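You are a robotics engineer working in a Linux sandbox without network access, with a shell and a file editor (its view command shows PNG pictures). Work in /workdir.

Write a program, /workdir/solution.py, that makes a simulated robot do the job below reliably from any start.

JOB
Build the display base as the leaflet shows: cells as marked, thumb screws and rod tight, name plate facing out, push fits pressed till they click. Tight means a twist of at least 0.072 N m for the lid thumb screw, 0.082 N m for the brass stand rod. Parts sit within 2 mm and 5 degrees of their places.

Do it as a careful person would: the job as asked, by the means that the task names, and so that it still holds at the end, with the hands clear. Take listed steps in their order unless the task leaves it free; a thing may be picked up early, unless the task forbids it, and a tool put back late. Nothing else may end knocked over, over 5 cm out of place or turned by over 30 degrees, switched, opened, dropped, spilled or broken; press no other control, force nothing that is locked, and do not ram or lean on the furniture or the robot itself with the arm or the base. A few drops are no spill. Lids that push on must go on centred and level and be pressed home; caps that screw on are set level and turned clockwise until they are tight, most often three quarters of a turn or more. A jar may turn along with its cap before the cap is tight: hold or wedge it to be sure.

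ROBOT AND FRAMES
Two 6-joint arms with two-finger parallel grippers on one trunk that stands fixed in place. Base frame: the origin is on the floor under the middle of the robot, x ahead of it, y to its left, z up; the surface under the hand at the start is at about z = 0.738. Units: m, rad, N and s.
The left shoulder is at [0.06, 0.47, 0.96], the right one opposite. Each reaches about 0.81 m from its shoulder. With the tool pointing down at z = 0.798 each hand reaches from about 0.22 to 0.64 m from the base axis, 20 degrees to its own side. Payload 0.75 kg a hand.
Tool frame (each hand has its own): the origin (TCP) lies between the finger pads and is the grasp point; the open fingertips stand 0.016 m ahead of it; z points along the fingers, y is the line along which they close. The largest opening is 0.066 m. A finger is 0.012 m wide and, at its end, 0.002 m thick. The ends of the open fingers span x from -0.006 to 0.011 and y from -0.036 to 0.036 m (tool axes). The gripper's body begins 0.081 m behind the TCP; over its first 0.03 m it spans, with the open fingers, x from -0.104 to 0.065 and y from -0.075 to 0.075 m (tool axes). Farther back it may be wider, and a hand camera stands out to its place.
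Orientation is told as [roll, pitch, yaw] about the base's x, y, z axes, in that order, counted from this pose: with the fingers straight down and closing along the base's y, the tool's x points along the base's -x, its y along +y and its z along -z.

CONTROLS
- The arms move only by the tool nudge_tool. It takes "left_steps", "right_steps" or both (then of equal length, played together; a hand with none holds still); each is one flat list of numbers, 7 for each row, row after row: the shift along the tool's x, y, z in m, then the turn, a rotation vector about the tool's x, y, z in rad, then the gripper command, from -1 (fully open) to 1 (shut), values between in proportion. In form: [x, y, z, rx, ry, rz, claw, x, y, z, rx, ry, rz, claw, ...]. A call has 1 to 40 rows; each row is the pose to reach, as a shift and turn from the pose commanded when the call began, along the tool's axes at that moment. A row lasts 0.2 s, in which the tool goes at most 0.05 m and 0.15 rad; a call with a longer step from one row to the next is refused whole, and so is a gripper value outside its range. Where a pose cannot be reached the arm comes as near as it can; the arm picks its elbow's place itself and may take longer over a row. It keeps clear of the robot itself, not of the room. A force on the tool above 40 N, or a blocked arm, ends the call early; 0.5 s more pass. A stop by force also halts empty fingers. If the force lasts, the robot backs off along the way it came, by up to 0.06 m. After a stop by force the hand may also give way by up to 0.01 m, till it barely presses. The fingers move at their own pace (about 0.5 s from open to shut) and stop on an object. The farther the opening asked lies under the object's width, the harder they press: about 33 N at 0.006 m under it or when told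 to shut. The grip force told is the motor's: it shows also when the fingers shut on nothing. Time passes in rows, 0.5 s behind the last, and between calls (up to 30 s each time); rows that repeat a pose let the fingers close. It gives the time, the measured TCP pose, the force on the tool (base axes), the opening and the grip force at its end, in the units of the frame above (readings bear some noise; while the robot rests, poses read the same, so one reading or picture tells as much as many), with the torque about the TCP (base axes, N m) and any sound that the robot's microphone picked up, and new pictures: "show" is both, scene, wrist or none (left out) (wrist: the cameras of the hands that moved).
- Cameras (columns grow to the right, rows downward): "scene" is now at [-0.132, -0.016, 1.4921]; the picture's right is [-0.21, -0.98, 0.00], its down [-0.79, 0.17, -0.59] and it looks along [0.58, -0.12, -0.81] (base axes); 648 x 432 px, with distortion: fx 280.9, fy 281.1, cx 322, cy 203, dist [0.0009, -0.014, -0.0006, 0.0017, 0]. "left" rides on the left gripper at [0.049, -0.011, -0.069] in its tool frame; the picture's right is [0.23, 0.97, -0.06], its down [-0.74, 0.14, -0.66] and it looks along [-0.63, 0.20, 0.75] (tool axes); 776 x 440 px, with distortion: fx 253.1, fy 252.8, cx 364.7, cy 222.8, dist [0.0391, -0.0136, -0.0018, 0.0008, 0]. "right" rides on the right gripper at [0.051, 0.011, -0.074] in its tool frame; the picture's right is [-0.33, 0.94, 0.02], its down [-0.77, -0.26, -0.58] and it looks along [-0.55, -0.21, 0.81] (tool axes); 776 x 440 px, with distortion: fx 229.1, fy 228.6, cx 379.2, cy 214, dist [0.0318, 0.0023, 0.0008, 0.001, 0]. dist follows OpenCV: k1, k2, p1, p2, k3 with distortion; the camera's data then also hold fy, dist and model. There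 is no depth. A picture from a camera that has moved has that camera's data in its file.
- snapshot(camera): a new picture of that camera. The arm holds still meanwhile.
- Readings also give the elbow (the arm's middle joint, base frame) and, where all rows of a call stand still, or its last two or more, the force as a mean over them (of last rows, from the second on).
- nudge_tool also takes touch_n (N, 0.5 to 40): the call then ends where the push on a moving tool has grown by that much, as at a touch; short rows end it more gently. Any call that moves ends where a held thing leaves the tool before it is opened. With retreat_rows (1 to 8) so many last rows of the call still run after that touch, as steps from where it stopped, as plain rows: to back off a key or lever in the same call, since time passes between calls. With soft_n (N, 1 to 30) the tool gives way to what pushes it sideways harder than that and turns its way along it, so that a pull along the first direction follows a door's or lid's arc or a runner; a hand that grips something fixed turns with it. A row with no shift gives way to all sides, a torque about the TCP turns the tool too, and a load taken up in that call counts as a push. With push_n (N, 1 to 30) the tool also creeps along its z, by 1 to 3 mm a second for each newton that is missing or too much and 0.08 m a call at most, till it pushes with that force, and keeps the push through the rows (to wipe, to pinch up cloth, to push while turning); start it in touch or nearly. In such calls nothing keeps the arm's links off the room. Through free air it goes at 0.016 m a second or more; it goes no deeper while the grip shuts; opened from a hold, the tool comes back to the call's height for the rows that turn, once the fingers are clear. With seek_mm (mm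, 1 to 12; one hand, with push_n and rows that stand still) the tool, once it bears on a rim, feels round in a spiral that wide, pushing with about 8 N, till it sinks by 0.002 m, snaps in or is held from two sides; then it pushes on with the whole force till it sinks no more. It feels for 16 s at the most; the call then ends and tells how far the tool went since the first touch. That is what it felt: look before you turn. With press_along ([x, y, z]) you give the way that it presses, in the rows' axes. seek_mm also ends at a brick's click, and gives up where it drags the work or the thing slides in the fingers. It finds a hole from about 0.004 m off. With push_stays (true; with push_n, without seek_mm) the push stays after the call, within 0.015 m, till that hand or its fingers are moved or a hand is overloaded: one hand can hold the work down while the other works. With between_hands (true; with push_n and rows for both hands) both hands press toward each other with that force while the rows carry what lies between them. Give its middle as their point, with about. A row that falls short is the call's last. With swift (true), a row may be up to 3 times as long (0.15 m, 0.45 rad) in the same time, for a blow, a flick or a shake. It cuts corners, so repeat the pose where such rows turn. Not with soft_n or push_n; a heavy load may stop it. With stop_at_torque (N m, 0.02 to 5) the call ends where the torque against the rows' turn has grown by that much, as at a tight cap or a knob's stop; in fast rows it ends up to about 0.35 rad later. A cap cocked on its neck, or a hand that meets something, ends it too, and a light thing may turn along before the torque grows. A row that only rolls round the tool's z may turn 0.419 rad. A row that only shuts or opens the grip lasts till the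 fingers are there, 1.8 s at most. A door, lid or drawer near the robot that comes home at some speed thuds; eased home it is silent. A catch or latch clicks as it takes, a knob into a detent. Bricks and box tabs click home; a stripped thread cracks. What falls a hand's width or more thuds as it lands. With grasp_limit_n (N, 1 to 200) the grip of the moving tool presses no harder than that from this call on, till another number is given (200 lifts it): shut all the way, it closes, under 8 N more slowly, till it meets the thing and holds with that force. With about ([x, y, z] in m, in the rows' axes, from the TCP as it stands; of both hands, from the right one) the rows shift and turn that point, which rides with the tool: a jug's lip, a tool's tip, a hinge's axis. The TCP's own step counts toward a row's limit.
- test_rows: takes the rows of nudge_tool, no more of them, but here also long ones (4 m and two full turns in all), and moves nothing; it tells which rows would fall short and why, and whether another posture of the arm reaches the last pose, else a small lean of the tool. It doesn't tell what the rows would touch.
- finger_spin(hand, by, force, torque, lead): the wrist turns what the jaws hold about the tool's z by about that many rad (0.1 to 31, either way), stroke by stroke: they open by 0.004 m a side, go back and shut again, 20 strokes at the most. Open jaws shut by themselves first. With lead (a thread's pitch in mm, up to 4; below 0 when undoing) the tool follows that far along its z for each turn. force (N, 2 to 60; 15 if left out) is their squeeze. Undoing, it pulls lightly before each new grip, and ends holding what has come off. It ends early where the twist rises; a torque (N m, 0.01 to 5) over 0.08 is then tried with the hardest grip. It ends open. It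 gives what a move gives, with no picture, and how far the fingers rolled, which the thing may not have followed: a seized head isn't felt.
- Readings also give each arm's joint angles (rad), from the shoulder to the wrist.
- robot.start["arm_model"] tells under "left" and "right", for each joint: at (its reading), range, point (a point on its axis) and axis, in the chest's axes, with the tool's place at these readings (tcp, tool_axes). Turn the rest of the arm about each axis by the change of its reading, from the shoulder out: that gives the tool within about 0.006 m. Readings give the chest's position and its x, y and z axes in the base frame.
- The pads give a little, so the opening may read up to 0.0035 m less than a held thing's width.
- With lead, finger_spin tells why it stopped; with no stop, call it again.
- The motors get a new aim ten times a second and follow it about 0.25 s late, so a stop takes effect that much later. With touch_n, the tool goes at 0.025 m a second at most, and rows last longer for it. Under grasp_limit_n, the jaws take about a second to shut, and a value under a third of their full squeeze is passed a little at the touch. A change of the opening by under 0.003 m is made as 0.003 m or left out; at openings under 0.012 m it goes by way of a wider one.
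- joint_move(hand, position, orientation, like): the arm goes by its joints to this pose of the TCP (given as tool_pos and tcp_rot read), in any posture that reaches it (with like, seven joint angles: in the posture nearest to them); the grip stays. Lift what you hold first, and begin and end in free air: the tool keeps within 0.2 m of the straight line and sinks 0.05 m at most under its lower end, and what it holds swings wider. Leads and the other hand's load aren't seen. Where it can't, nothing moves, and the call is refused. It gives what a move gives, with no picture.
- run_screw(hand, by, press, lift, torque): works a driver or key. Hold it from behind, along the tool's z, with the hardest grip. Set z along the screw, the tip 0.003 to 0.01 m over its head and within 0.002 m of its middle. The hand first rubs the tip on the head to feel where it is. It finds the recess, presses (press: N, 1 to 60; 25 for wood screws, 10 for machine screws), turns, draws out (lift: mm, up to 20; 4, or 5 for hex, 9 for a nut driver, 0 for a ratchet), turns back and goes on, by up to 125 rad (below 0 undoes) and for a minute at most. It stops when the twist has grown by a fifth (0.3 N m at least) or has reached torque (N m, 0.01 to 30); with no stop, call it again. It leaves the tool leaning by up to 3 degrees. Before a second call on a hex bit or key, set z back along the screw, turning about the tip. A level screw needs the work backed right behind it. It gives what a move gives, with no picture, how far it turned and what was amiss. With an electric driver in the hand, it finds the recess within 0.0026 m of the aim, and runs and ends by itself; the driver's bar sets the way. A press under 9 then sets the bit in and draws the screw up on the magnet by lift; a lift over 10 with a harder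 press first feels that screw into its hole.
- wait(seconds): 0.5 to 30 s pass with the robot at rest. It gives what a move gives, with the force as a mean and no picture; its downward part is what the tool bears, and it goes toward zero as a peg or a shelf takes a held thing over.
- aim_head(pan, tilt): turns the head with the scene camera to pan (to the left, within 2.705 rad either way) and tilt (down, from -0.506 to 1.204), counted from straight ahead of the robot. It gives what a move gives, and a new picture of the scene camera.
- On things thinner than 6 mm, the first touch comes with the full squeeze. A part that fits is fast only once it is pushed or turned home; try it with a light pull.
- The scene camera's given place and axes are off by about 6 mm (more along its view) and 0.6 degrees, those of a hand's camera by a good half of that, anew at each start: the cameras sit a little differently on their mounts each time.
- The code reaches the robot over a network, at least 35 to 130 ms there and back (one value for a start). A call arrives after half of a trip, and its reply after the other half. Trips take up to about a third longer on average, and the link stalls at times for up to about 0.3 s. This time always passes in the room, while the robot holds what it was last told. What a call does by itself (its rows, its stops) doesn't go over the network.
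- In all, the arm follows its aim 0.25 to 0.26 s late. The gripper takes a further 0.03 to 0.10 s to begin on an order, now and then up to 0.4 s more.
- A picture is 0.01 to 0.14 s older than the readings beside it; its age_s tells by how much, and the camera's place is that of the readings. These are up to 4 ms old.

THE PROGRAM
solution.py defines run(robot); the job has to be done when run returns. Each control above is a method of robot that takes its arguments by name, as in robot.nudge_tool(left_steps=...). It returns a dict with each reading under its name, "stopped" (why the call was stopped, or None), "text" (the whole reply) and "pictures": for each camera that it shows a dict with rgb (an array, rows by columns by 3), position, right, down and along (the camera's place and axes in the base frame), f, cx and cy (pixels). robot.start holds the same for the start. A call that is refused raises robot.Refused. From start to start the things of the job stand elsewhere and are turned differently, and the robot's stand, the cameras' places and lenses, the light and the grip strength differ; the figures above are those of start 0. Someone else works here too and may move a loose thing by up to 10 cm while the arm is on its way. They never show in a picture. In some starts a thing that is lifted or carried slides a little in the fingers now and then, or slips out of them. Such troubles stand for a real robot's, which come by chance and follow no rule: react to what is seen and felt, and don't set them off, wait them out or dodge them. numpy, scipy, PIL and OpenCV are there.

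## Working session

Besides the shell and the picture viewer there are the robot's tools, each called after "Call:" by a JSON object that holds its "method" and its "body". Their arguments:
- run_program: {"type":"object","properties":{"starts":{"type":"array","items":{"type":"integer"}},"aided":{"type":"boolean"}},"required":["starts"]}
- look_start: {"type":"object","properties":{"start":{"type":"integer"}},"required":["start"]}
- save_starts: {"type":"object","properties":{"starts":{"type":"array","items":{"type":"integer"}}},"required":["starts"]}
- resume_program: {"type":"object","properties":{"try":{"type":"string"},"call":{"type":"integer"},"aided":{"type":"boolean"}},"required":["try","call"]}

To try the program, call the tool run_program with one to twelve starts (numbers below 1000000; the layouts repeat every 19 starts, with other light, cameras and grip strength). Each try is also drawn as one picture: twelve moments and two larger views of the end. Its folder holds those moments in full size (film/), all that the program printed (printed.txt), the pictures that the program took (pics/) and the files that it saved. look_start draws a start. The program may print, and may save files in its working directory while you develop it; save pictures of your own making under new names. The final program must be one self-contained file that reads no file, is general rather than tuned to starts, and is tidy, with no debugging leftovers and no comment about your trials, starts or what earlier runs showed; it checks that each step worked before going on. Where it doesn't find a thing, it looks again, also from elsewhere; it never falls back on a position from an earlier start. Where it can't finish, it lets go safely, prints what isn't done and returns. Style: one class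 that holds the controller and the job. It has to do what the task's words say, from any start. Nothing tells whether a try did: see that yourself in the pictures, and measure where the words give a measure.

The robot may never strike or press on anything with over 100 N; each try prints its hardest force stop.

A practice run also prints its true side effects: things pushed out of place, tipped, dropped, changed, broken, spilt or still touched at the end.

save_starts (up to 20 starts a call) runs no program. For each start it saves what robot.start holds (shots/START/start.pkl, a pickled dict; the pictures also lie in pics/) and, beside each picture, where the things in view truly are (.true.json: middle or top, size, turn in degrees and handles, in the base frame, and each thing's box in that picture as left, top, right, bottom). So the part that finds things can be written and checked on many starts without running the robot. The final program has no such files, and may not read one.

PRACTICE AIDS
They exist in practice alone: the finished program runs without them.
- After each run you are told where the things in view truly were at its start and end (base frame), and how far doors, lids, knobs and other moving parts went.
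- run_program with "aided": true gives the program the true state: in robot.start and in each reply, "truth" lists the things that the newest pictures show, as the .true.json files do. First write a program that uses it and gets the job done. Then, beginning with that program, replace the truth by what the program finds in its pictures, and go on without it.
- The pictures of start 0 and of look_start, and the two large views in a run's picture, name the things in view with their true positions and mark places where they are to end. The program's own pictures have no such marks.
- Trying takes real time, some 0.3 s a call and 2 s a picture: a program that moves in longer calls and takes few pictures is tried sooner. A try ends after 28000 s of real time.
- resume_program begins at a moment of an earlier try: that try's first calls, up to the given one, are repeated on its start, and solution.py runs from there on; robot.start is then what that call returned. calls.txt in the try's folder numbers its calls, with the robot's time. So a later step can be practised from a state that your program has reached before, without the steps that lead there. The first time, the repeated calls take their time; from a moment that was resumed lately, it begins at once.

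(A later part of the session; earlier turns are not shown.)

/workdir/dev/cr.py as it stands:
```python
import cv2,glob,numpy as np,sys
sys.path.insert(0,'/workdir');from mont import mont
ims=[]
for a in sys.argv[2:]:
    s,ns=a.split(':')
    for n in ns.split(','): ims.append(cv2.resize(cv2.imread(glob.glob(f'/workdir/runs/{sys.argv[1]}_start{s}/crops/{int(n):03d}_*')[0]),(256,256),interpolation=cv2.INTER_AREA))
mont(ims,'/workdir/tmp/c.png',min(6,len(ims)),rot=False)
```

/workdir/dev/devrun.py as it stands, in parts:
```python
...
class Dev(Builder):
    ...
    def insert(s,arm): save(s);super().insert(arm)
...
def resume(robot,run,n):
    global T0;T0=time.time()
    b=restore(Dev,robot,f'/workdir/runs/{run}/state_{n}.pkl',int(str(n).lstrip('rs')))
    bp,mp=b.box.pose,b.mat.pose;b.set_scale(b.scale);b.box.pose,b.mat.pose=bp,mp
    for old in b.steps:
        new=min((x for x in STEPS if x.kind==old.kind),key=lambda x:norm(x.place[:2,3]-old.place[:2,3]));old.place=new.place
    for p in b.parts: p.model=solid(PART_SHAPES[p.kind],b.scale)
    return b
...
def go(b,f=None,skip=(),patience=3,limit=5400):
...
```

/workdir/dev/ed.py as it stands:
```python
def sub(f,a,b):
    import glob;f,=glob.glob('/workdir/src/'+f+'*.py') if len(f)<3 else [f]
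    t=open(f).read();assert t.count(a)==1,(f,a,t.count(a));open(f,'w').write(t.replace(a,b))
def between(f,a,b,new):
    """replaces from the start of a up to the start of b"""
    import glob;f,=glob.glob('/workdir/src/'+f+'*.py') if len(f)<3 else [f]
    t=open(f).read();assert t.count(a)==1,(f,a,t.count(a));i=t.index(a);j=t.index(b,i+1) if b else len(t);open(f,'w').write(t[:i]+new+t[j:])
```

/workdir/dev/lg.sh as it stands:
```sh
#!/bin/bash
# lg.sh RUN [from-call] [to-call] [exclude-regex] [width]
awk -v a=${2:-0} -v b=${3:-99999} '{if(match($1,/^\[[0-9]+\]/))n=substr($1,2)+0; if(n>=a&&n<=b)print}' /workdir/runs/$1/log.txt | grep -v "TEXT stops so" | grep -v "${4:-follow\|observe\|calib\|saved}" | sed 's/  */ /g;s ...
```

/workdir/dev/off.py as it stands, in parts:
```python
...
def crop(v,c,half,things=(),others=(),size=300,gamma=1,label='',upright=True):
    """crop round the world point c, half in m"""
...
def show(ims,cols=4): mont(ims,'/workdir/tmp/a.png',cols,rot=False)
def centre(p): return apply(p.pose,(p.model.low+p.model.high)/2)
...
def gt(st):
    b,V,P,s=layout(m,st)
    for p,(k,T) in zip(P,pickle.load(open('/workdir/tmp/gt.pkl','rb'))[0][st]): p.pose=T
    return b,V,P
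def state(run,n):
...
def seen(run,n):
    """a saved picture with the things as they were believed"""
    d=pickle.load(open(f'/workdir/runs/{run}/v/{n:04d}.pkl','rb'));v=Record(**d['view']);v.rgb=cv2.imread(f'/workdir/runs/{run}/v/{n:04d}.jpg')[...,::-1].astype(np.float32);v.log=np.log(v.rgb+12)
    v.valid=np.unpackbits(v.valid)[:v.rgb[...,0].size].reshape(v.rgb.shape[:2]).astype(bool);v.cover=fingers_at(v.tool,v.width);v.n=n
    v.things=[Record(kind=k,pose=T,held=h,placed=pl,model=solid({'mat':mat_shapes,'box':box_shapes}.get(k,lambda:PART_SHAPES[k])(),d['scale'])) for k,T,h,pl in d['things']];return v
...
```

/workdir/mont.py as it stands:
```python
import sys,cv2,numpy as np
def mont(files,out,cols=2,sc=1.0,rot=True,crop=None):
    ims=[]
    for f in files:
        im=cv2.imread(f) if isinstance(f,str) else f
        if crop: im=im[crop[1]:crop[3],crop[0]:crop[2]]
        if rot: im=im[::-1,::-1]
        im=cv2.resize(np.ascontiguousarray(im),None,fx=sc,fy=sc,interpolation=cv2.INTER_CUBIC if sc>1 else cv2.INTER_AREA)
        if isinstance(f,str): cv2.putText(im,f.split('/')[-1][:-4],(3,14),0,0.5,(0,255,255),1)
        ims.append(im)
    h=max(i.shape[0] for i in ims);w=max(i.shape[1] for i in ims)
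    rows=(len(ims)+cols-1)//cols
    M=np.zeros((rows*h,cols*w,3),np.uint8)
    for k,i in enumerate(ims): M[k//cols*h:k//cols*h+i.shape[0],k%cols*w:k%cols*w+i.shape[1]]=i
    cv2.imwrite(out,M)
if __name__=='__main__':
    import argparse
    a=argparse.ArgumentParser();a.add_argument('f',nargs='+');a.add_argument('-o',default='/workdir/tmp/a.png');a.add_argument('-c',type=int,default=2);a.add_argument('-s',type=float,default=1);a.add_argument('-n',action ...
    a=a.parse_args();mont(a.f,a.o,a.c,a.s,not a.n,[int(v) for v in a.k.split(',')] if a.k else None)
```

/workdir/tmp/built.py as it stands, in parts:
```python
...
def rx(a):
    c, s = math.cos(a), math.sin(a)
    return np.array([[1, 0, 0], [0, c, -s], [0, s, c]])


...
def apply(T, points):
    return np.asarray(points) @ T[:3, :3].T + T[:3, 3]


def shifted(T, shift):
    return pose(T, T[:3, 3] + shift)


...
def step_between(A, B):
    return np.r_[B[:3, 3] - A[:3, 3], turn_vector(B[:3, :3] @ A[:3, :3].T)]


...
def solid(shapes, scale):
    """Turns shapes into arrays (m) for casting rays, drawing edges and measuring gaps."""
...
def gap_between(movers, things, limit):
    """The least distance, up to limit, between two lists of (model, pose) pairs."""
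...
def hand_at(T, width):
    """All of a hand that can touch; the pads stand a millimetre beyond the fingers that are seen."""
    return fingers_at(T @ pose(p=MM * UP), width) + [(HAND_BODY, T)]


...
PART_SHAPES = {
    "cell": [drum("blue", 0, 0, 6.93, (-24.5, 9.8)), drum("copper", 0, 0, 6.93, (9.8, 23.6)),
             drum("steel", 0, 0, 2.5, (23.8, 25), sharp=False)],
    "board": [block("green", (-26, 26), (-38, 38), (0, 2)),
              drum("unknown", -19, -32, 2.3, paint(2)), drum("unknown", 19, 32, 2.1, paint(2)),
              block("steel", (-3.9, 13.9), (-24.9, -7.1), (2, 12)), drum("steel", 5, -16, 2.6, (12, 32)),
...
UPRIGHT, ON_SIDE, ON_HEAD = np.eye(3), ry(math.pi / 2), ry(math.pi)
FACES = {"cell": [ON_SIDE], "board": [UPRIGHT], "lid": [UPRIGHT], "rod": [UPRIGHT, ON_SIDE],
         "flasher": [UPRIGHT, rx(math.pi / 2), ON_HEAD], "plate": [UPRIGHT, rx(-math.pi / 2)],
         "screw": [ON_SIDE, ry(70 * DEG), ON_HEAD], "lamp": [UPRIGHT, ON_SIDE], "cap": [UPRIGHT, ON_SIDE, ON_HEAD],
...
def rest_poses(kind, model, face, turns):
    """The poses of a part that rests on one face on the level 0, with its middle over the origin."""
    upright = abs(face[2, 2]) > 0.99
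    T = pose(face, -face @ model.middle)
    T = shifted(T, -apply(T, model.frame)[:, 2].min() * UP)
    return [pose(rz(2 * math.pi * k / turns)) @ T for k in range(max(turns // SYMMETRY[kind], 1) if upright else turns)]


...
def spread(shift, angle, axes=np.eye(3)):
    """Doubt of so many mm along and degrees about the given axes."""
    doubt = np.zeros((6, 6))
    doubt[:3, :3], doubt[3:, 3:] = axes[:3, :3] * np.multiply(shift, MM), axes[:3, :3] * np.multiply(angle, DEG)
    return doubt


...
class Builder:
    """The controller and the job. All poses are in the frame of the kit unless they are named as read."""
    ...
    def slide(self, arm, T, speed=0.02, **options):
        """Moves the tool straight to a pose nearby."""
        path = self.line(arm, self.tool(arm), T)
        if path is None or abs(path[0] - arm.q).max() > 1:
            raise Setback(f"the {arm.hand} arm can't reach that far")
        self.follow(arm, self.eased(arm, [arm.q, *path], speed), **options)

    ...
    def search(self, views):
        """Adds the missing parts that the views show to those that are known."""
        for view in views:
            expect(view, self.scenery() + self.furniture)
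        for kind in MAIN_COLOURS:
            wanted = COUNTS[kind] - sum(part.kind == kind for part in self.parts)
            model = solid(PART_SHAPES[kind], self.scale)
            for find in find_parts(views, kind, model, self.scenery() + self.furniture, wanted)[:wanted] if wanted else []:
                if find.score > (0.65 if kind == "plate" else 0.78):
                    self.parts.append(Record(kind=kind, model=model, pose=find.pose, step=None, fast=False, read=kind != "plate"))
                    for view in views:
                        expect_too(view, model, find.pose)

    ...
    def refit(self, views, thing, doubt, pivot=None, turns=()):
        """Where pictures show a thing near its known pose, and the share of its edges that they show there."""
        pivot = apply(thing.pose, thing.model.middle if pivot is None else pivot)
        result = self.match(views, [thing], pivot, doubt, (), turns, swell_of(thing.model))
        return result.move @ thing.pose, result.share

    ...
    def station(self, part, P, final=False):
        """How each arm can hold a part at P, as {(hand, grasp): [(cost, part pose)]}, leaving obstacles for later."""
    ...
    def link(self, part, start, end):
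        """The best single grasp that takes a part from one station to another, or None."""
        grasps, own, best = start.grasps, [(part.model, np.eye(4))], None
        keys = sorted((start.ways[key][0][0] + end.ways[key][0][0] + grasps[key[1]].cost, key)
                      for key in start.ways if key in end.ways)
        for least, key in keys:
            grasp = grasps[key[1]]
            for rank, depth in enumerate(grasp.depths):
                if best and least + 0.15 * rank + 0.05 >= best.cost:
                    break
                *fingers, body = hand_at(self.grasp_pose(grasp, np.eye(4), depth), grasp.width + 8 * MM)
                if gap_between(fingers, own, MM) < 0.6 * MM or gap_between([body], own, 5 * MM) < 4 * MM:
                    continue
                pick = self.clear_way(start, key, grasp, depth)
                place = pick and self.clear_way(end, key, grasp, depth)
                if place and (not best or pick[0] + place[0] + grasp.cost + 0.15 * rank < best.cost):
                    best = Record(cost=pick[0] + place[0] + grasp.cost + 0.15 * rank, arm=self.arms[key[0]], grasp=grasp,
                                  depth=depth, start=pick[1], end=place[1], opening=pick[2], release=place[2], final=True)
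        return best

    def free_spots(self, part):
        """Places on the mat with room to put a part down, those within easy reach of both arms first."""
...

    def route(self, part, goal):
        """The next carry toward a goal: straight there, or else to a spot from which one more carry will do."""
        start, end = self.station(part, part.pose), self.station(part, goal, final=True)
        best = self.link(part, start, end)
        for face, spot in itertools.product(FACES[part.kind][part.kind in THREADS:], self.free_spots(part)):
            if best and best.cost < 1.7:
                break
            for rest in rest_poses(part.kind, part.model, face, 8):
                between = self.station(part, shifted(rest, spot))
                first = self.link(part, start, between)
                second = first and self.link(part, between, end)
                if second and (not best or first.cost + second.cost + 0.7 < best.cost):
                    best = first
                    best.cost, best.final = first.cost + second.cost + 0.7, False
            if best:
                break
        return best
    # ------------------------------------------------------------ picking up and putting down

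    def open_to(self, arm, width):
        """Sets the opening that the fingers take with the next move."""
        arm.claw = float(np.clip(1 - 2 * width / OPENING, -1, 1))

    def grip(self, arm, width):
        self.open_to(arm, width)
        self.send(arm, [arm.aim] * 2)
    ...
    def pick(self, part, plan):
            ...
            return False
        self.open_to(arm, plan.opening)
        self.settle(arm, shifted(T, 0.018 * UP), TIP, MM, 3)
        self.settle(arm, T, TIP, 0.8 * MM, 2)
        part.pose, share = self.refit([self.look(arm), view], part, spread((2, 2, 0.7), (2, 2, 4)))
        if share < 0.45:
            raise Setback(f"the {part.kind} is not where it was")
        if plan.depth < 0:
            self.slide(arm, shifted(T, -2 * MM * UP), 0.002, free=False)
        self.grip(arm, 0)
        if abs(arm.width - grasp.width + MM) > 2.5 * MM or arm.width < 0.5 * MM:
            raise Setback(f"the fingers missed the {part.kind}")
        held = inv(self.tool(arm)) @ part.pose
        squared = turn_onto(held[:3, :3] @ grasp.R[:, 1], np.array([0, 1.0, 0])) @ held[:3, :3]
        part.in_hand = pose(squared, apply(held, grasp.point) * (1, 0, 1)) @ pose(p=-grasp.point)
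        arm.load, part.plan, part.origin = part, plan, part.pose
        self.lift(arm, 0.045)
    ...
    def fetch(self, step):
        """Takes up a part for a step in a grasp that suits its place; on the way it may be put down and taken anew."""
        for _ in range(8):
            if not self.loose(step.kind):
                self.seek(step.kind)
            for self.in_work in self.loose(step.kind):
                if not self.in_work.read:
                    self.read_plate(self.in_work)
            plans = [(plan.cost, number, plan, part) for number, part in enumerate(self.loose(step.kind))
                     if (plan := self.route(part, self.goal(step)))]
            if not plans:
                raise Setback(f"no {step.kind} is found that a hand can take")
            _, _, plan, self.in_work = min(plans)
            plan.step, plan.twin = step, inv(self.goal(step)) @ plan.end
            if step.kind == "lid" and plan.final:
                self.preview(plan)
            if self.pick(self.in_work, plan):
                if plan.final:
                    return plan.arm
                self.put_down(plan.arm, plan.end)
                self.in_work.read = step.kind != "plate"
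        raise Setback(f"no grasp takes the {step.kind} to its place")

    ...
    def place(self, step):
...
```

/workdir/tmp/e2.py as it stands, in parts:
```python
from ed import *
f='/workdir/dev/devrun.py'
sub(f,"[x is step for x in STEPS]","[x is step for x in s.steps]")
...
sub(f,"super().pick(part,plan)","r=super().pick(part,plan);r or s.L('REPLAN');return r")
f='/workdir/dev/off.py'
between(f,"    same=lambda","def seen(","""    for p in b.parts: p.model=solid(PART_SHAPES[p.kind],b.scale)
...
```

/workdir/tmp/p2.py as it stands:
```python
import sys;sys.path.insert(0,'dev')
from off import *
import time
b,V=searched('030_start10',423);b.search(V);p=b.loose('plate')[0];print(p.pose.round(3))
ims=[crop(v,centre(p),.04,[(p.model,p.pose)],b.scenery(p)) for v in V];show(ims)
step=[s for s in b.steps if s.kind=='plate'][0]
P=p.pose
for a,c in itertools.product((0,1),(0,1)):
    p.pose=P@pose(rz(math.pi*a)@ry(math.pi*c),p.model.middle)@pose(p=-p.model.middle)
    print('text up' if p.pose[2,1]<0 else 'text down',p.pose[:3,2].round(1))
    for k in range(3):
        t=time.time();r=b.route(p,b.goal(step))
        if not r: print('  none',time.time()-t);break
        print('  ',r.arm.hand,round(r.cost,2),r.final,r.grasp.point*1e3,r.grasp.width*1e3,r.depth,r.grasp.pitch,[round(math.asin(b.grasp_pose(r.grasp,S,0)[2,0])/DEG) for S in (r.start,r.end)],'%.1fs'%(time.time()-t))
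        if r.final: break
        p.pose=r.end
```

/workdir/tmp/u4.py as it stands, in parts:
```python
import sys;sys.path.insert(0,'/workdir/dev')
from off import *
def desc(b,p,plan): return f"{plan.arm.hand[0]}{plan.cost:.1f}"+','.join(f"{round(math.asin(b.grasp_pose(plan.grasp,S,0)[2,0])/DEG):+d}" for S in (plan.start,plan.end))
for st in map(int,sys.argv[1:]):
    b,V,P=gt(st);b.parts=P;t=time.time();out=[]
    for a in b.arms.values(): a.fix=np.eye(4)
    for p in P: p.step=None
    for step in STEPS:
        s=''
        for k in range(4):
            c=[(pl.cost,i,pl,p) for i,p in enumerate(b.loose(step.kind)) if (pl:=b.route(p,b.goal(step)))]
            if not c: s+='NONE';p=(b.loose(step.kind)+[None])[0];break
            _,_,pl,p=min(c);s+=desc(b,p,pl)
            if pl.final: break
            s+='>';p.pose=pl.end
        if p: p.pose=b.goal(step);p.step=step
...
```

```bash
cd /workdir && export OMP_NUM_THREADS=1 OPENBLAS_NUM_THREADS=1 && PYTHONPATH=dev python - <<'E'
from ed import *
between('o','    def route(',None,'''    def route(self, part, goal):
        """The next carry toward a goal: straight there, or else to a spot from which one or two more carries will do."""
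        start, end = self.station(part, part.pose), self.station(part, goal, final=True)
        routes, stops = [[self.link(part, start, end)]], []

        def cost(links):
            return sum(link.cost + 0.7 for link in links) - 0.7 if all(links) else math.inf

        for face, spot in itertools.product(FACES[part.kind][part.kind in THREADS:], self.free_spots(part)):
            if min(map(cost, routes)) < (math.inf if stops else 1.7):
                break
            for rest in rest_poses(part.kind, part.model, face, 8):
                stop = self.station(part, shifted(rest, spot))
                stop.there = self.link(part, start, stop)
                stops.append(stop)
                routes.append([stop.there, stop.there and self.link(part, stop, end)])
        for first, second in itertools.product(sorted(stops, key=lambda stop: cost([stop.there])), stops):
            if first.there and not any(map(all, routes)) and (last := self.link(part, second, end)):
                routes.append([first.there, self.link(part, first, second), last])
        best = min(routes, key=cost)
        if all(best):
            best[0].cost, best[0].final = cost(best), len(best) == 1
            return best[0]
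        return None
''')
sub('o',', release=place[2], final=True)',', release=place[2])')
sub('p','self.slide(arm, shifted(T, -2 * MM * UP), 0.002, free=False)','self.slide(arm, shifted(T, -3.5 * MM * UP), 0.002, free=False)')
E
python tmp/p2.py; (python tmp/u4.py 0 1 2 3 4 5 6 7 8 9 > tmp/o1.txt &  python tmp/u4.py 10 11 12 13 14 15 16 17 18 > tmp/o2.txt; wait); cat tmp/o1.txt tmp/o2.txt
```

```text
[[ 1.   -0.    0.04  0.24]
 [-0.04  0.01  1.   -0.14]
 [-0.   -1.    0.01 -0.  ]
 [ 0.    0.    0.    1.  ]]
text up [0. 1. 0.]
   right 7.15 False [ 0.    0.   14.98] 58.063851570942425 -0.0025 -90.0 [0, 0] 3.1s
   right 4.13 True [ 0.    0.   14.98] 58.063851570942425 -0.0045000000000000005 52.5 [-38, 52] 1.1s
text up [-0. -1. -0.]
   right 4.79 True [ 0.    0.   14.98] 58.063851570942425 -0.0045000000000000005 -60.0 [30, -60] 0.7s
text down [0. 1. 0.]
  none 3.046138048171997
text down [-0. -1. -0.]
  none 2.730419635772705
0 ce:l0.6+22,+22 ce:r1.0+24,+22 ce:l1.4+0,+0>r0.5+15,+15 bo:l0.7+1,+0>r0.0+0,+0 fl:l1.1+0,+0>r0.2+0,+0 li:r0.0+0,+0 sc:r1.9+35,-52 sc:r2.1-2,-20>l1.0+40,-30 la:r0.2-15,-15 la:r0.7-31,-30 ca:r0.0+0,+0 pl:r0.1+0,+0 ro:l1.2-37,-38 mo:l1.4-45,-45 27s
1 ce:r0.0+0,+0 ce:l1.4-37,-38 ce:l1.2+0,+0>r0.4-8,-8 bo:l0.8+7,+0>r0.0+0,+0 fl:l1.8+30,+30>r0.2+0,+0 li:r0.0+0,+0 sc:r1.9+36,-52 sc:l1.8-7,+12>l1.0+40,-30 la:r0.1+8,+7 la:l0.7+0,+0>r0.0+0,+0 ca:r0.0+1,+0 pl:r0.0+1,+0 ro:l1.4-45,-45 mo:l1.5-45,-45 22s
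2 ce:r0.1+0,+0 ce:l0.5+7,+8 ce:l1.3+7,+8>r0.4-8,-8 bo:l0.8-3,+7>r0.0+0,+0 fl:l1.6-22,-22>r0.2+0,+0 li:r0.0+0,+0 sc:r2.1-4,+12>r1.3+40,-30 sc:r2.1-11,+5>r1.2+40,-30 la:r0.3-15,-15 la:r0.0-1,+0 ca:l0.9-30,-30 pl:r0.0+0,+0 ro:l0.4-22,-22 mo:r0.2-16,-15 27s
3 ce:r0.3+8,+8 ce:l1.2+16,+15>r0.0+0,+0 ce:r1.4+29,+30 bo:l1.5-12,-15>r0.4-15,-15 fl:r0.9-24,-22 li:r0.0+0,+0 sc:r2.0+45,-45 sc:r2.4+0,-20>r1.1+40,-30 la:r0.0-1,+0 la:r0.1-7,-7 ca:r0.0+0,+0 pl:r0.1+0,+0 ro:l2.3-52,-52 mo:l0.9-15,-15>r0.0+0,+0 36s
4 ce:r0.1+0,+0 ce:l0.7+0,+0>r0.0+0,+0 ce:l0.7-1,+0>r0.0+0,+0 bo:r0.0+0,+0 fl:r0.4+7,+7 li:r0.0+0,+0 sc:r2.0-1,-20>r1.1+40,-30 sc:r2.5+5,-12>l1.1+40,-30 la:r0.0-1,+0 la:r0.1+1,+0 ca:r0.9+31,+30 pl:r0.1+0,+0 ro:l2.1-45,-45 mo:r0.2-15,-15 51s
5 ce:l0.3+7,+8 ce:l0.4+15,+15 ce:l0.8-22,-22 bo:l0.8-3,-7>r0.0+0,+0 fl:l1.2+8,+7>r0.3-7,-7 li:r0.1-8,-7 sc:r1.8+45,-45 sc:r2.0+37,-52 la:l0.5-24,-22 la:r0.1-5,-7 ca:r0.0+0,+0 pl:r0.1-8,-7 ro:l0.7-30,-30 mo:l0.7-29,-30 15s
6 ce:r0.2-1,+0 ce:l1.0+6,+8>r0.1+0,+0 ce:l1.1+8,+8>r0.1+0,+0 bo:r1.4+38,+38 fl:l3.9-46,-45>r0.2+0,+0 li:r0.0+0,+0 sc:r1.9+7,-12>r1.0+47,-22 sc:r2.0+0,-20>r1.0+47,-22 la:r0.0-1,+0 la:r1.1+15,+15 ca:r0.0+0,+0 pl:r0.0+0,+0 ro:r2.3-53,-52 mo:r0.2-14,-15 60s
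7 ce:l0.6+15,+15 ce:l0.8+23,+22 ce:l2.0+16,+15>r0.7-22,-22 bo:l0.7+0,+0>r0.0+0,+0 fl:r1.0+22,+22 li:r0.1-8,-7 sc:r1.7+45,-45 sc:r1.8+36,-52 la:r0.4-20,-22 la:r0.0+0,+0 ca:l1.3+37,+38 pl:r0.1-8,-7 ro:l1.0-30,-30 mo:l1.0-37,-38 32s
8 ce:r0.2+0,+0 ce:r0.4-8,-8 ce:l0.9+1,+0>r0.0+0,+0 bo:l1.6-22,-22>r0.4-15,-15 fl:l1.1-7,-7>r0.2+0,+0 li:r0.0+0,+0 sc:r1.8+44,-45 sc:r2.3-16,+5>r1.2+40,-30 la:r0.0+1,+0 la:r0.0+1,+0 ca:l1.8+44,-45>r0.0+0,+0 pl:r0.0+0,+0 ro:r2.1-52,-52 mo:r0.7-30,-30 36s
9 ce:l0.2+1,+0 ce:l0.2+0,+0 ce:l0.4+14,+15 bo:l0.9-18,-15 fl:l0.8-22,-22 li:r0.0+0,+0 sc:r2.0+43,-45 sc:r2.3+38,-52 la:r0.2-14,-15 la:r0.0-1,+0 ca:l0.4-15,-15 pl:r0.2+0,+0 ro:l0.2-15,-15 mo:l0.2-15,-15 21s
10 ce:l0.8+0,+0>r0.0+0,+0 ce:l0.8+1,+0>r0.0+0,+0 ce:l1.0+0,+0>r0.2+0,+0 bo:l0.8+7,+7>r0.0+0,+0 fl:l2.8-38,-38>r0.2+0,+0 li:r0.0+0,+0 sc:r1.9+44,-45 sc:r1.9-5,+12>r1.1+40,-30 la:r0.1-7,-7 la:r0.0+0,+0 ca:l0.9-7,-7>r0.0+0,+0 pl:r0.1+1,+0 ro:l2.0-53,-52 mo:r0.9-29,-30 52s
11 ce:l0.5-16,-15 ce:l0.9+0,+0>r0.0+0,+0 ce:l1.7-31,-30 bo:r0.4-19,-15 fl:l1.2-8,-7>r0.2+0,+0 li:r0.0+0,+0 sc:r2.2+29,-60 sc:r2.2+1,+20>l1.2+40,-30 la:r0.1-7,-7 la:l1.7-43,-45 ca:r0.1+0,+0 pl:r0.0+0,+0 ro:l0.7-30,-30 mo:l1.0-38,-38 24s
12 ce:l0.6+22,+22 ce:l1.0+0,+0>r0.2+0,+0 ce:l2.0-9,-8>r0.4-8,-8 bo:r0.9-29,-22 fl:r0.6-15,-15 li:r0.0+0,+0 sc:r1.8+45,-45 sc:r2.2+1,-20>l1.2+40,-30 la:r0.2-14,-15 la:l1.2-29,-30>r0.0+0,+0 ca:r0.0-1,+0 pl:r0.0+0,+0 ro:l1.0-37,-38 mo:r0.0+0,+0 28s
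13 ce:l0.1+1,+0 ce:l0.2-2,+0 ce:l0.4+7,+8 bo:l1.0+33,+22 fl:l1.1+30,+30 li:r0.1-8,-7 sc:r1.9+37,-52 sc:r1.9+6,-12>r1.1+40,-30 la:l0.1+8,+7 la:r0.1+0,+0 ca:r0.0+1,+0 pl:r0.3-8,-7 ro:l0.4-15,-15 mo:l1.0-30,-30 14s
14 ce:r0.2+0,+0 ce:l1.1-1,+0>r0.2+0,+0 ce:r1.2-19,-15 bo:l0.8+0,+0>r0.0+0,+0 fl:l1.0+0,+0>r0.2+0,+0 li:r0.0+0,+0 sc:r2.0+44,-45 sc:r2.2+1,+20>l1.2+40,-30 la:r0.2+8,+7 la:r1.3+36,+38 ca:r0.0+0,+0 pl:r0.0-1,+0 ro:l1.0-35,-38 mo:l1.0-37,-38 22s
15 ce:l0.7+15,+15 ce:l1.4+23,+22 ce:l2.5+7,+7 bo:l1.4+8,+0>r0.6-22,-22 fl:l1.7+7,+7>r0.8-22,-22 li:r0.6-23,-22 sc:r2.0+14,-5>r1.0+47,-22 sc:r2.5-1,-20>l1.2+40,-30 la:l0.7-21,-22 la:r0.3-13,-15 ca:r0.1-7,-7 pl:r0.7+23,+22 ro:l0.7-30,-30 mo:l1.3-38,-38 31s
16 ce:l0.7-21,-22 ce:l1.3-1,+0>r0.4-8,-8 ce:l1.3+2,+0>r0.5-15,-15 bo:l0.7+0,+0>r0.0+0,+0 fl:l2.2-30,-30>r0.2+0,+0 li:r0.0+0,+0 sc:r1.7+44,-45 sc:r1.9+5,-12>l1.0+40,-30 la:r0.2-14,-15 la:r0.0-1,+0 ca:l1.5-46,-45 pl:r0.1+1,+0 ro:l1.0-37,-38 mo:l1.1-38,-38 29s
17 ce:l0.7+22,+22 ce:l1.1+30,+30 ce:l0.9+1,+0>r0.1+0,+0 bo:l0.8-10,+0>r0.0+0,+0 fl:r0.5-15,-15 li:r0.0+0,+0 sc:r2.0+7,-12>r1.1+40,-30 sc:r2.0-2,+20>l1.1+40,-30 la:r0.1+0,+0 la:r0.0+2,+0 ca:l0.7+1,+0>r0.0+0,+0 pl:r0.0+0,+0 ro:l1.4-45,-45 mo:l1.4-45,-45 24s
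18 ce:l0.7+23,+22 ce:r1.1+22,+22 ce:l1.6+8,+8>r0.4+8,+8 bo:l0.7+0,+0>r0.0+0,+0 fl:l1.6-22,-22>r0.2+0,+0 li:r0.0+0,+0 sc:r2.0-6,+12>r1.2+40,-30 sc:r2.0+8,-12>l1.1+40,-30 la:r0.2+5,+7 la:r0.0+0,+0 ca:r0.0+0,+0 pl:r0.1+0,+0 ro:l1.0-37,-38 mo:l1.0-37,-38 35s
```

```bash
cd /workdir && export OMP_NUM_THREADS=1 OPENBLAS_NUM_THREADS=1 && PYTHONPATH=dev python - <<'E'
from ed import *
sub('c','"plate": [UPRIGHT, rx(-math.pi / 2)]','"plate": [UPRIGHT, rx(-math.pi / 2), rx(math.pi / 2)]')
sub('o','return sum(link.cost + 0.7 for link in links) - 0.7 if all(links) else math.inf','return sum(link.cost for link in links) + (0.7 + part.relays) * (len(links) - 1) if all(links) else math.inf')
sub('n','''                    self.parts.append(Record(kind=kind, model=model, pose=find.pose, step=None, fast=False, read=kind != "plate"))''','''                    self.parts.append(Record(kind=kind, model=model, pose=find.pose, step=None, fast=False, relays=0,
                                             read=kind != "plate"))''')
sub('s','''                self.in_work.read = step.kind != "plate"
''','''                self.in_work.relays += 1
                self.in_work.read = step.kind != "plate"
''')
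for f in ('dev/devrun.py','dev/off.py'):
    sub(f,'for p in b.parts: p.model=solid(PART_SHAPES[p.kind],b.scale)','for p in b.parts: p.model=solid(PART_SHAPES[p.kind],b.scale);p.relays=getattr(p,"relays",0)')
sub('dev/off.py',': p.pose=T\n',': p.pose=T;p.relays=0\n')
E
python tmp/p2.py | tail -n +5
cat > solution.py <<'E'
import sys; sys.path.insert(0,'/workdir/dev')
from devrun import *
def run(robot):
    b=resume(robot,'030_start10',69)
    go(b,skip=('cap','lamp','rod','mount'),patience=2,limit=1800)
E
```

```text
text up [0. 1. 0.]
   right 7.15 False [ 0.    0.   14.98] 58.063851570942425 -0.0025 -90.0 [0, 0] 3.5s
   right 4.13 True [ 0.    0.   14.98] 58.063851570942425 -0.0045000000000000005 52.5 [-38, 52] 1.2s
text up [-0. -1. -0.]
   right 4.79 True [ 0.    0.   14.98] 58.063851570942425 -0.0045000000000000005 -60.0 [30, -60] 0.8s
text down [0. 1. 0.]
   right 7.44 False [ 0.    0.   14.98] 58.063851570942425 -0.0025 -90.0 [0, 0] 7.7s
   left 4.43 False [ 0.    0.   14.98] 58.063851570942425 -0.0045000000000000005 -52.5 [38, -52] 1.0s
   right 0.04 True [ 0.    0.   16.86] 2.8095412050456012 0.006500000000000001 0.0 [0, 0] 0.2s
text down [-0. -1. -0.]
   right 7.88 False [ 0.    0.   14.98] 58.063851570942425 -0.0025 90.0 [0, 0] 7.9s
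   right 4.5 False [ 0.    0.   14.98] 58.063851570942425 -0.0035 -52.5 [38, -52] 1.1s
   right 0.03 True [ 0.    0.   16.86] 2.8095412050456012 0.006500000000000001 0.0 [0, 0] 0.2s
```

Call:
{"method": "resume_program", "body": {"try": "030_start10", "call": 69, "aided": true}}

```text
start 10: the program ran to its end; ended at 1151 s after 356 calls; force stops 0; side effects: none; picture: runs/032_start10/film.png
truly, at the start (base frame, m): base lid middle [0.48, -0.356, 0.758], turned -129.0 degrees; name plate middle [0.362, -0.378, 0.761], turned 93.0 degrees; battery cell middle [0.342, 0.21, 0.756], turned 47.0 degrees; battery cell middle [0.397, 0.226, 0.756], turned -91.0 degrees; battery cell middle [0.415, 0.069, 0.756], turned 87.0 degrees; dimmer board middle [0.501, 0.078, 0.764], turned 80.0 degrees; flasher module middle [0.51, 0.136, 0.754], turned 162.0 degrees; lid thumb screw middle [0.498, -0.471, 0.757], turned 90.0 degrees; lid thumb screw middle [0.336, -0.371, 0.757], turned 153.0 degrees; dimmer cap middle [0.458, 0.161, 0.756], turned -27.0 degrees; uplight lamp middle [0.342, -0.276, 0.759], turned 173.0 degrees; uplight lamp middle [0.388, -0.487, 0.759], turned 13.0 degrees; brass stand rod middle [0.505, 0.187, 0.814], turned -87.0 degrees; hull mount middle [0.618, -0.077, 0.754], turned 4.0 degrees; display base box middle [0.473, -0.137, 0.765], turned -87.0 degrees; display base board middle [0.454, -0.138, 0.758], turned -87.0 degrees
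truly, at the end (base frame, m): base lid middle [0.464, -0.145, 0.785], turned -88.0 degrees; name plate middle [0.354, -0.379, 0.751], turned 90.0 degrees; battery cell middle [0.342, 0.21, 0.756], turned 48.0 degrees; battery cell middle [0.398, 0.225, 0.756], turned -91.0 degrees; battery cell middle [0.417, 0.069, 0.756], turned 87.0 degrees; dimmer board middle [0.501, 0.078, 0.764], turned 80.0 degrees; flasher module middle [0.511, 0.136, 0.754], turned 162.0 degrees; lid thumb screw middle [0.467, -0.221, 0.781], turned 174.0 degrees; dimmer cap middle [0.458, 0.161, 0.756], turned -27.0 degrees; uplight lamp middle [0.343, -0.276, 0.759], turned 173.0 degrees; uplight lamp middle [0.39, -0.487, 0.759], turned 14.0 degrees; brass stand rod middle [0.505, 0.187, 0.814], turned -87.0 degrees; hull mount middle [0.618, -0.077, 0.754], turned 4.0 degrees; yellow duster middle [0.437, -0.719, 0.76], its own corners [[0.513, -0.651, 0.742], [0.534, -0.761, 0.742], [0.42, -0.678, 0.781], [0.377, -0.611, 0.742]], 23% lying open
calls 425 real 1944 wall 1889 cpu 57 failed ['screw'] undone ['plate'] setbacks 5
```

```bash
cd /workdir && dev/lg.sh 032_start10 0 999 "follow\|observe\|calib\|saved\| fit \| held \|grip \|twist\|press 0" 150 | sed 's/ F \[.*//;s/ box \[/ [/' | head -170
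```

```text
[69] ===== 1 screw t 0 sim 190
[69] PICK screw right cost 2.0 True [0 0 18.7] 3.5 tilt [43, -45] at [218.5 -142.7 7.2]
[87] >> rub 2 [0.6 -1.1 11.3 0 -9.1 0.1] w 13.4
[88] >> rub 2 [-2.6 2.6 10.5 0.6 -9.2 -0.2] w 13.4
[89] >> rub 2 [-3.1 -1.4 10.5 0.1 -9.2 0.1] w 13.4
[90] >> rub 2 [-6 2.2 9.4 0.2 -9.4 -0.1] w 13.4
[91] >> rub 2 [-6.3 0.8 6 -0.1 -0.3 -0.1] w 13.4
[91] >> above [-6.3 0.8 6 -0.1 -0.3 -0.1] w 13.4
[92] >> lowered [-6.5 1.2 5.9 0 0.1 -0.2] w 13.4
[93] >> press 1 [-6.5 1.2 5.8 -0.2 0.1 -0.3] w 13.4
[97] SEATED False [0 0.2 3.5] tilt 1.2 TRUE [75.2 1.1 38] yaw -68.0 tilt 15 [0.474, -0.137] -87.0
[97] SETBACK the screw does not sit in its place place<build
[104] SEATED True [-1.8 0.6 1.6] tilt 8.0 TRUE [75.2 1.1 38] yaw -68.0 tilt 15 [0.474, -0.137] -87.0
[104] ===== 2 screw t 167 sim 270
[104] PICK screw right cost 2.06 False [0 0 18.7] 5.0 tilt [0, 20] at [337.6 23.2 6.8]
[106] REPLAN
[106] PICK screw right cost 1.88 False [0 0 18.7] 5.0 tilt [-2, -2] at [337.2 24.3 3]
[122] PICK screw right cost 1.15 True [0 0 18.7] 3.5 tilt [40, -30] at [-127.7 -119.9 3]
[141] >> rub 2 [5.5 4.9 11.5 -4.1 -8 -0.4] w 13.4
[142] >> rub 2 [2.6 7 11.2 -4.1 -8 -0.4] w 13.4
[143] >> rub 2 [-2.7 1.6 11.2 -4.1 -8.1 0.3] w 13.4
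[144] >> rub 2 [-3.2 2.5 8.3 -4.9 -8.3 -0.2] w 13.4
[145] >> rub 2 [-2.1 1.7 5 -0.2 -0.2 -0.1] w 13.4
[145] >> above [-2.1 1.7 5 -0.2 -0.2 -0.1] w 13.4
[147] >> lowered [-1.3 1.7 1.9 0 -0.1 -0.1] w 13.4
[148] >> press 1 [-1.2 1.6 1.8 0 -0.2 -0.1] w 13.4
[152] SEATED True [0 0 3.1] tilt 0.1 TRUE [-77 0.7 35] yaw -109.0 tilt 0 [0.475, -0.135] -88.0
[152] SWING right 340 tilt 0 z 32
[160] NOTE 1.13 -0.006 tip z 35.5 TRUE [77 -0.7 34] yaw 2.0 tilt 0 [0.475, -0.135] -88.0
[168] NOTE 2.44 0.038 tip z 34.7 TRUE [76 0.7 33] yaw 30.0 tilt 0 [0.474, -0.136] -89.0
[174] NOTE 3.1 0.016 tip z 35.1 TRUE [77 1 33] yaw 60.0 tilt 0 [0.473, -0.136] -90.0
[179] NOTE 3.16 0.057 tip z 35.4 TRUE [77 0 32] yaw -166.0 tilt 0 [0.473, -0.136] -90.0
[184] NOTE 3.82 0.117 tip z 35.3 TRUE [77 0 32] yaw -170.0 tilt 0 [0.473, -0.136] -90.0
[190] NOTE 4.36 0.169 tip z 34.5 TRUE [76 0.3 32] yaw -174.0 tilt 0 [0.472, -0.137] -91.0
[195] NOTE 3.46 0.092 tip z 35.3 TRUE [77 0.3 32] yaw -177.0 tilt 0 [0.472, -0.137] -91.0
[200] NOTE 0.96 0.111 tip z 33.2 TRUE [77 0.3 32] yaw -180.0 tilt 0 [0.472, -0.137] -91.0
[206] NOTE 2.53 0.081 tip z 34.4 TRUE [77 0.3 32] yaw 177.0 tilt 0 [0.471, -0.137] -91.0
[212] NOTE 4.82 0.091 tip z 36.6 TRUE [76 -0.7 32] yaw 175.0 tilt 0 [0.471, -0.138] -91.0
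[213] SETBACK the screw does not get tight tighten<fasten<build
[220] SEATED True [-0.1 0 2] tilt 0.4 TRUE [76 -0.7 32] yaw 175.0 tilt 0 [0.471, -0.138] -91.0
[220] SWING right 340 tilt 0 z 32
[228] NOTE 1.09 0.126 tip z 31.8 TRUE [77 0.7 32] yaw 172.0 tilt 0 [0.47, -0.137] -92.0
[234] NOTE 0.86 0.099 tip z 34.4 TRUE [76 0.7 32] yaw 170.0 tilt 0 [0.47, -0.138] -92.0
[236] SWING right 340 tilt 0 z 32
[244] NOTE 3.76 0.013 tip z 35.7 TRUE [-77 -0.7 34] yaw -83.0 tilt 0 [0.47, -0.138] -92.0
[249] NOTE 3.73 0.049 tip z 38.6 TRUE [-76 0.7 34] yaw -55.0 tilt 0 [0.469, -0.138] -91.0
[254] NOTE 3.23 0.043 tip z 36.1 TRUE [-77 0.7 33] yaw -26.0 tilt 0 [0.469, -0.139] -91.0
[259] NOTE 2.68 0.137 tip z 35.1 TRUE [-76 1 32] yaw 106.0 tilt 0 [0.468, -0.139] -90.0
[265] NOTE 2.13 0.149 tip z 34.1 TRUE [-77 0 32] yaw 102.0 tilt 0 [0.468, -0.14] -90.0
[271] NOTE 2.4 0.135 tip z 33.0 TRUE [-77 1 32] yaw 98.0 tilt 0 [0.468, -0.14] -90.0
[276] NOTE 2.31 0.095 tip z 32.0 TRUE [-77 1 32] yaw 95.0 tilt 0 [0.468, -0.14] -90.0
[281] NOTE 2.19 0.068 tip z 33.7 TRUE [-77 0 32] yaw 93.0 tilt 0 [0.467, -0.141] -90.0
[287] NOTE 2.12 0.155 tip z 33.0 TRUE [-76 -1 32] yaw 90.0 tilt 0 [0.467, -0.14] -90.0
[292] NOTE 2.29 0.169 tip z 33.5 TRUE [-76 0 32] yaw 87.0 tilt 0 [0.467, -0.14] -90.0
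[293] SETBACK the screw does not get tight tighten<fasten<build
[300] SEATED True [0 0 2.4] tilt 0.2 TRUE [-76 0 32] yaw 87.0 tilt 0 [0.467, -0.14] -90.0
[300] SWING right 335 tilt 0 z 32
[307] NOTE 1.96 0.127 tip z 32.2 TRUE [-77 0 32] yaw 85.0 tilt 0 [0.467, -0.141] -90.0
[312] NOTE 2.11 0.096 tip z 32.7 TRUE [-77 0 32] yaw 83.0 tilt 0 [0.467, -0.141] -90.0
[317] NOTE 2.09 0.098 tip z 32.9 TRUE [-76 0.3 32] yaw 81.0 tilt 0 [0.467, -0.141] -89.0
[322] NOTE 2.04 0.134 tip z 32.9 TRUE [-77 0.3 32] yaw 80.0 tilt 0 [0.466, -0.142] -89.0
[327] NOTE 2.02 0.113 tip z 33.2 TRUE [-77 0.3 32] yaw 78.0 tilt 0 [0.466, -0.142] -89.0
[332] NOTE 2.04 0.080 tip z 32.9 TRUE [-77 0.3 32] yaw 77.0 tilt 0 [0.466, -0.142] -89.0
[337] NOTE 2.04 0.099 tip z 32.1 TRUE [-76 0.3 32] yaw 76.0 tilt 0 [0.466, -0.142] -89.0
[342] NOTE 2.11 0.104 tip z 33.0 TRUE [-77 0.3 32] yaw 74.0 tilt 0 [0.467, -0.143] -89.0
[347] NOTE 2.14 0.115 tip z 33.4 TRUE [-77 0.3 32] yaw 73.0 tilt 0 [0.466, -0.143] -89.0
[352] NOTE 2.14 0.121 tip z 33.7 TRUE [-77 0.3 32] yaw 71.0 tilt 0 [0.466, -0.143] -89.0
[353] SETBACK the screw does not get tight tighten<fasten<build
[360] SEATED True [-0.2 0 2.3] tilt 0.7 TRUE [-77 0.3 32] yaw 71.0 tilt 0 [0.466, -0.143] -89.0
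[360] SWING right 335 tilt 0 z 32
[369] NOTE 2.23 0.141 tip z 32.0 TRUE [-76 -0.7 33] yaw 70.0 tilt 0 [0.466, -0.143] -89.0
[375] NOTE 2.37 0.191 tip z 35.5 TRUE [-77 0.7 33] yaw 69.0 tilt 0 [0.465, -0.144] -88.0
[380] NOTE 2.38 0.125 tip z 32.0 TRUE [-77 0.7 32] yaw 68.0 tilt 0 [0.465, -0.144] -88.0
[386] NOTE 2.07 0.199 tip z 33.9 TRUE [-77.1 -0.3 32] yaw 67.0 tilt 0 [0.465, -0.144] -88.0
[391] NOTE 2.43 0.173 tip z 33.2 TRUE [-77.1 -0.3 32] yaw 66.0 tilt 0 [0.465, -0.144] -88.0
[396] NOTE 2.37 0.183 tip z 33.2 TRUE [-76.1 -0.3 32] yaw 65.0 tilt 0 [0.465, -0.144] -88.0
[401] NOTE 2.4 0.202 tip z 33.7 TRUE [-76.1 -0.3 32] yaw 65.0 tilt 0 [0.464, -0.144] -88.0
[406] NOTE 2.26 0.150 tip z 32.8 TRUE [-77 0.7 32] yaw 64.0 tilt 0 [0.464, -0.145] -88.0
[412] NOTE 2.45 0.173 tip z 32.8 TRUE [-76 0.7 32] yaw 63.0 tilt 0 [0.464, -0.144] -88.0
[417] NOTE 2.2 0.178 tip z 32.8 TRUE [-77.1 -0.3 32] yaw 63.0 tilt 0 [0.464, -0.145] -88.0
[418] SETBACK the screw does not get tight tighten<fasten<build
[418] GIVE UP screw
```

```bash
cd /workdir && export OMP_NUM_THREADS=1 OPENBLAS_NUM_THREADS=1 && dev/lg.sh 032_start10 69 97 "calib\|saved" 130; ls runs/032_start10/crops | wc -l; python dev/cr.py 032 10:0,1,2,3,4,5,19,20,22,24,26,30,36,41,46
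```

```text
[69] ===== 1 screw t 0 sim 190
[69] PICK screw right cost 2.0 True [0 0 18.7] 3.5 tilt [43, -45] at [218.5 -142.7 7.2]
[70] follow r 29 to [243.7 -158.5 59] miss [-0.6 0.1 0.1 0.2 -0.1 0.5] F [-1.3 0.4 3.3]
[71] observe mat 0.98 198 [1.5 1.2 -0.1] [-0.1 0 0]
[71] fit screw 0.86 128 [0.6 -0.4 0 -0.2 -0.4 -0.2] crop 0
[72] follow r 6 to [247.3 -159.7 31.4] miss [1.1 -1.5 -0.6 -0.2 0.1 0.2] F [-1.9 1 3.7]
[73] follow r 1 to [246.6 -159.6 31.8] miss [0.2 -1.4 -1.2 -0.4 -0.3 0.1] F [0 -0.4 -0.4]
[74] follow r 1 to [246.1 -157.9 32.9] miss [-0.2 0.4 0 0.2 0 0] F [2.5 -1.4 -3]
[75] follow r 5 to [245.7 -158.9 13.2] miss [-0.5 -0.7 -0.8 0.2 0.1 0.2] F [-1.9 1.3 4.2]
[76] follow r 1 to [247.1 -157.5 13.2] miss [0.9 0.8 0 0 0 -0.4] F [0.7 -1 -3.4]
[77] fit screw 0.76 238 [0.4 0.3 -0.1 0.2 0.4 0.8] crop 1
[78] grip 0.0 -> 13.4 29.5
[79] follow r 7 to [246.1 -159.2 55.9] miss [-0.5 -0.7 -2.1 -0.1 0.1 0.1] F [3.2 -0.5 -5.5]
[80] held screw 0.92 191 [0.3 0 0.2 0 -0.5 0] crop 2
[81] follow r 33 to [86.3 -1.4 92.6] miss [1.1 -0.9 -0.9 -0.1 -0.2 0.2] F [-5.7 -1.3 0.5]
[82] observe mat 0.93 115 [0.4 0.2 0.1] [-0.1 0.1 0.8]
[82] observe box 0.91 591 [-0.5 1.3 -0.1] [-0.3 0 0.1]
[82] held screw 0.72 187 [0 0 -0.1 0 0.6 0] crop 3
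[83] follow r 5 to [84.6 1.7 69.9] miss [-0.4 0.6 0.4 0.2 0.2 0.3] F [-4.6 -1.6 2.1]
[84] observe mat 0.91 122 [-0.1 -0.2 0] [-0.2 0.1 -0.1]
[84] observe box 0.93 509 [-0.5 0.3 0.2] [0 0.1 0]
[84] held screw 0.70 190 [-0.2 0.1 0.1 0.2 -1.1 -0.2] crop 4
[84] held screw 0.72 125 [-0.5 0 0.6 0.1 -1.3 -0.1] crop 5
[85] follow r 8 to [82.8 1.2 66.1] miss [0 -0.4 -1 0 0 0] F [-0.1 0.9 -4.1]
[86] follow r 4 to [82.8 3.1 63.7] miss [0.1 1.5 4.1 0.1 0.1 0] F [-5.6 -2.8 5.2]
[87] >> rub 2 [0.6 -1.1 11.3 0 -9.1 0.1] w 13.4 F [-2.1 -0.1 0.2] 
[88] >> rub 2 [-2.6 2.6 10.5 0.6 -9.2 -0.2] w 13.4 F [-1.6 -0.2 2.5] 
[89] >> rub 2 [-3.1 -1.4 10.5 0.1 -9.2 0.1] w 13.4 F [-0.1 -0.2 -0.8] 
[90] >> rub 2 [-6 2.2 9.4 0.2 -9.4 -0.1] w 13.4 F [-1.5 -1.9 3.4] 
[91] >> rub 2 [-6.3 0.8 6 -0.1 -0.3 -0.1] w 13.4 F [-0.2 0.9 2.1] 
[91] >> above [-6.3 0.8 6 -0.1 -0.3 -0.1] w 13.4 F [-0.2 0.9 2.1] 
[92] follow r 3 to [77.8 2.8 57.2] miss [-0.1 0.4 4.4 0 0.1 -0.2] F [-2.9 -2.1 8.6]
[92] >> lowered [-6.5 1.2 5.9 0 0.1 -0.2] w 13.4 F [-2.9 -2.1 8.6] 
[93] >> press 1 [-6.5 1.2 5.8 -0.2 0.1 -0.3] w 13.4 F [0.9 0 3.2] 
[94] grip 19.8 -> 19.4 0.0
[95] follow r 6 to [77.6 2.9 92.3] miss [-0.4 -0.2 0.6 0 0 0.2] F [1.7 0 -3.7]
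[96] grip 50.0 -> 50.4 0.0
[97] observe mat 0.95 133 [0.2 0.4 0] [0.1 0 0.1]
[97] observe box 0.82 751 [0 -0.2 -0.3] [0 0.1 0]
[97] fit screw 0.48 100 [-0.1 0.4 0.5 -1.1 -0.4 0] crop 6
[97] SEATED False [0 0.2 3.5] tilt 1.2 TRUE [75.2 1.1 38] yaw -68.0 tilt 15 box [0.474, -0.137] -87.0
[97] SETBACK the screw does not sit in its place place<build
64
```

View /workdir/tmp/c.png

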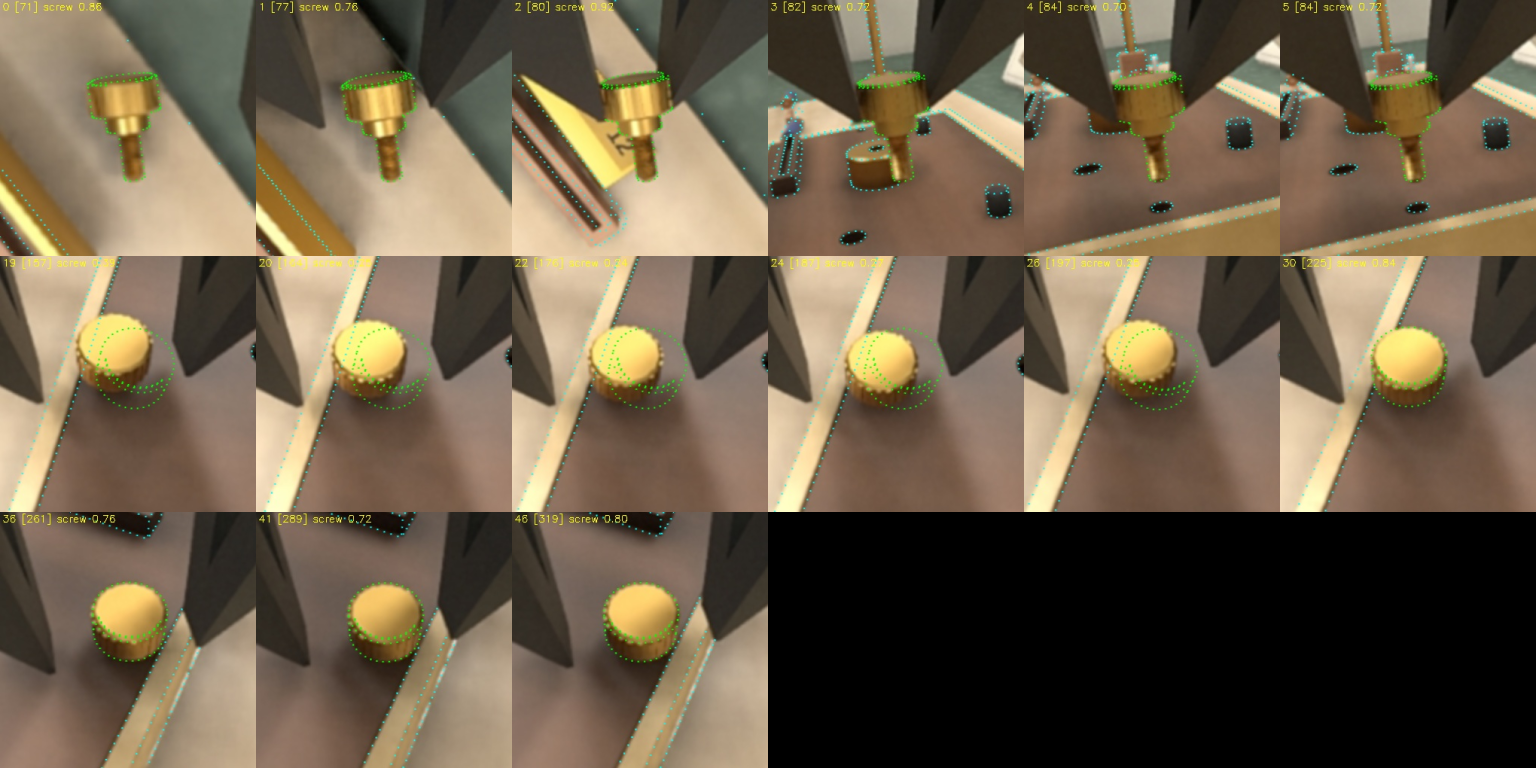

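```bash
cd /workdir && export OMP_NUM_THREADS=1 OPENBLAS_NUM_THREADS=1 && python - <<'E'
import sys;sys.path.insert(0,'dev')
from off import *
ims=[]
for n in (71,77):
    v=seen('032_start10',n);b=Builder.__new__(Builder);b.arms={};b.mat,b.box,*b.parts=v.things
    pl=[t for t in v.things if t.kind=='plate'][0]
    print(n,v.width,[round(gap_between([h],[(pl.model,pl.pose)],.05)*1e3,1) for h in hand_at(v.tool,v.width)])
    C=apply(inv(v.tool)@pl.pose,pl.model.corners.reshape(-1,3))*1e3;print(C.round(1)[[5,7,1]])
    T,sh=b.refit([v],pl,spread((3,3,.3),(10,.3,3)),np.zeros(3));print(sh,step_between(pl.pose,T)*U)
    print(apply(inv(v.tool)@T,pl.model.corners.reshape(-1,3))[[5,7,1]]*1e3)
    c=v.cover;v.cover=[]
    ims.append(crop(v,centre(pl),.055,[(pl.model,pl.pose)],size=600,gamma=.6,upright=False));v.cover=c
show(ims,2)
E
```

```text
71 0.0401 [np.float64(33.4), np.float64(22.4), np.float64(50.0)]
[[-28.4  34.9  28.9]
 [-27.6  37.4  30. ]
 [ 12.7   7.8  59.6]]
0.85 [-0.18 -4.16 -0.01 -2.84 -0.01  0.6 ]
[[-28.84  32.5   27.59]
 [-28.15  34.91  28.85]
 [ 12.11   4.88  58.11]]
77 0.023 [np.float64(24.6), np.float64(14.6), np.float64(50.0)]
[[ 4.8 42.9 -1.8]
 [ 5.6 45.3 -0.7]
 [45.8 14.9 28.3]]
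0.8739089867778901 [ 3.33 -4.93 -0.2  -2.98 -0.06  1.01]
[[ 1.68 41.71 -5.11]
 [ 2.42 44.09 -3.82]
 [42.42 12.88 24.56]]
```

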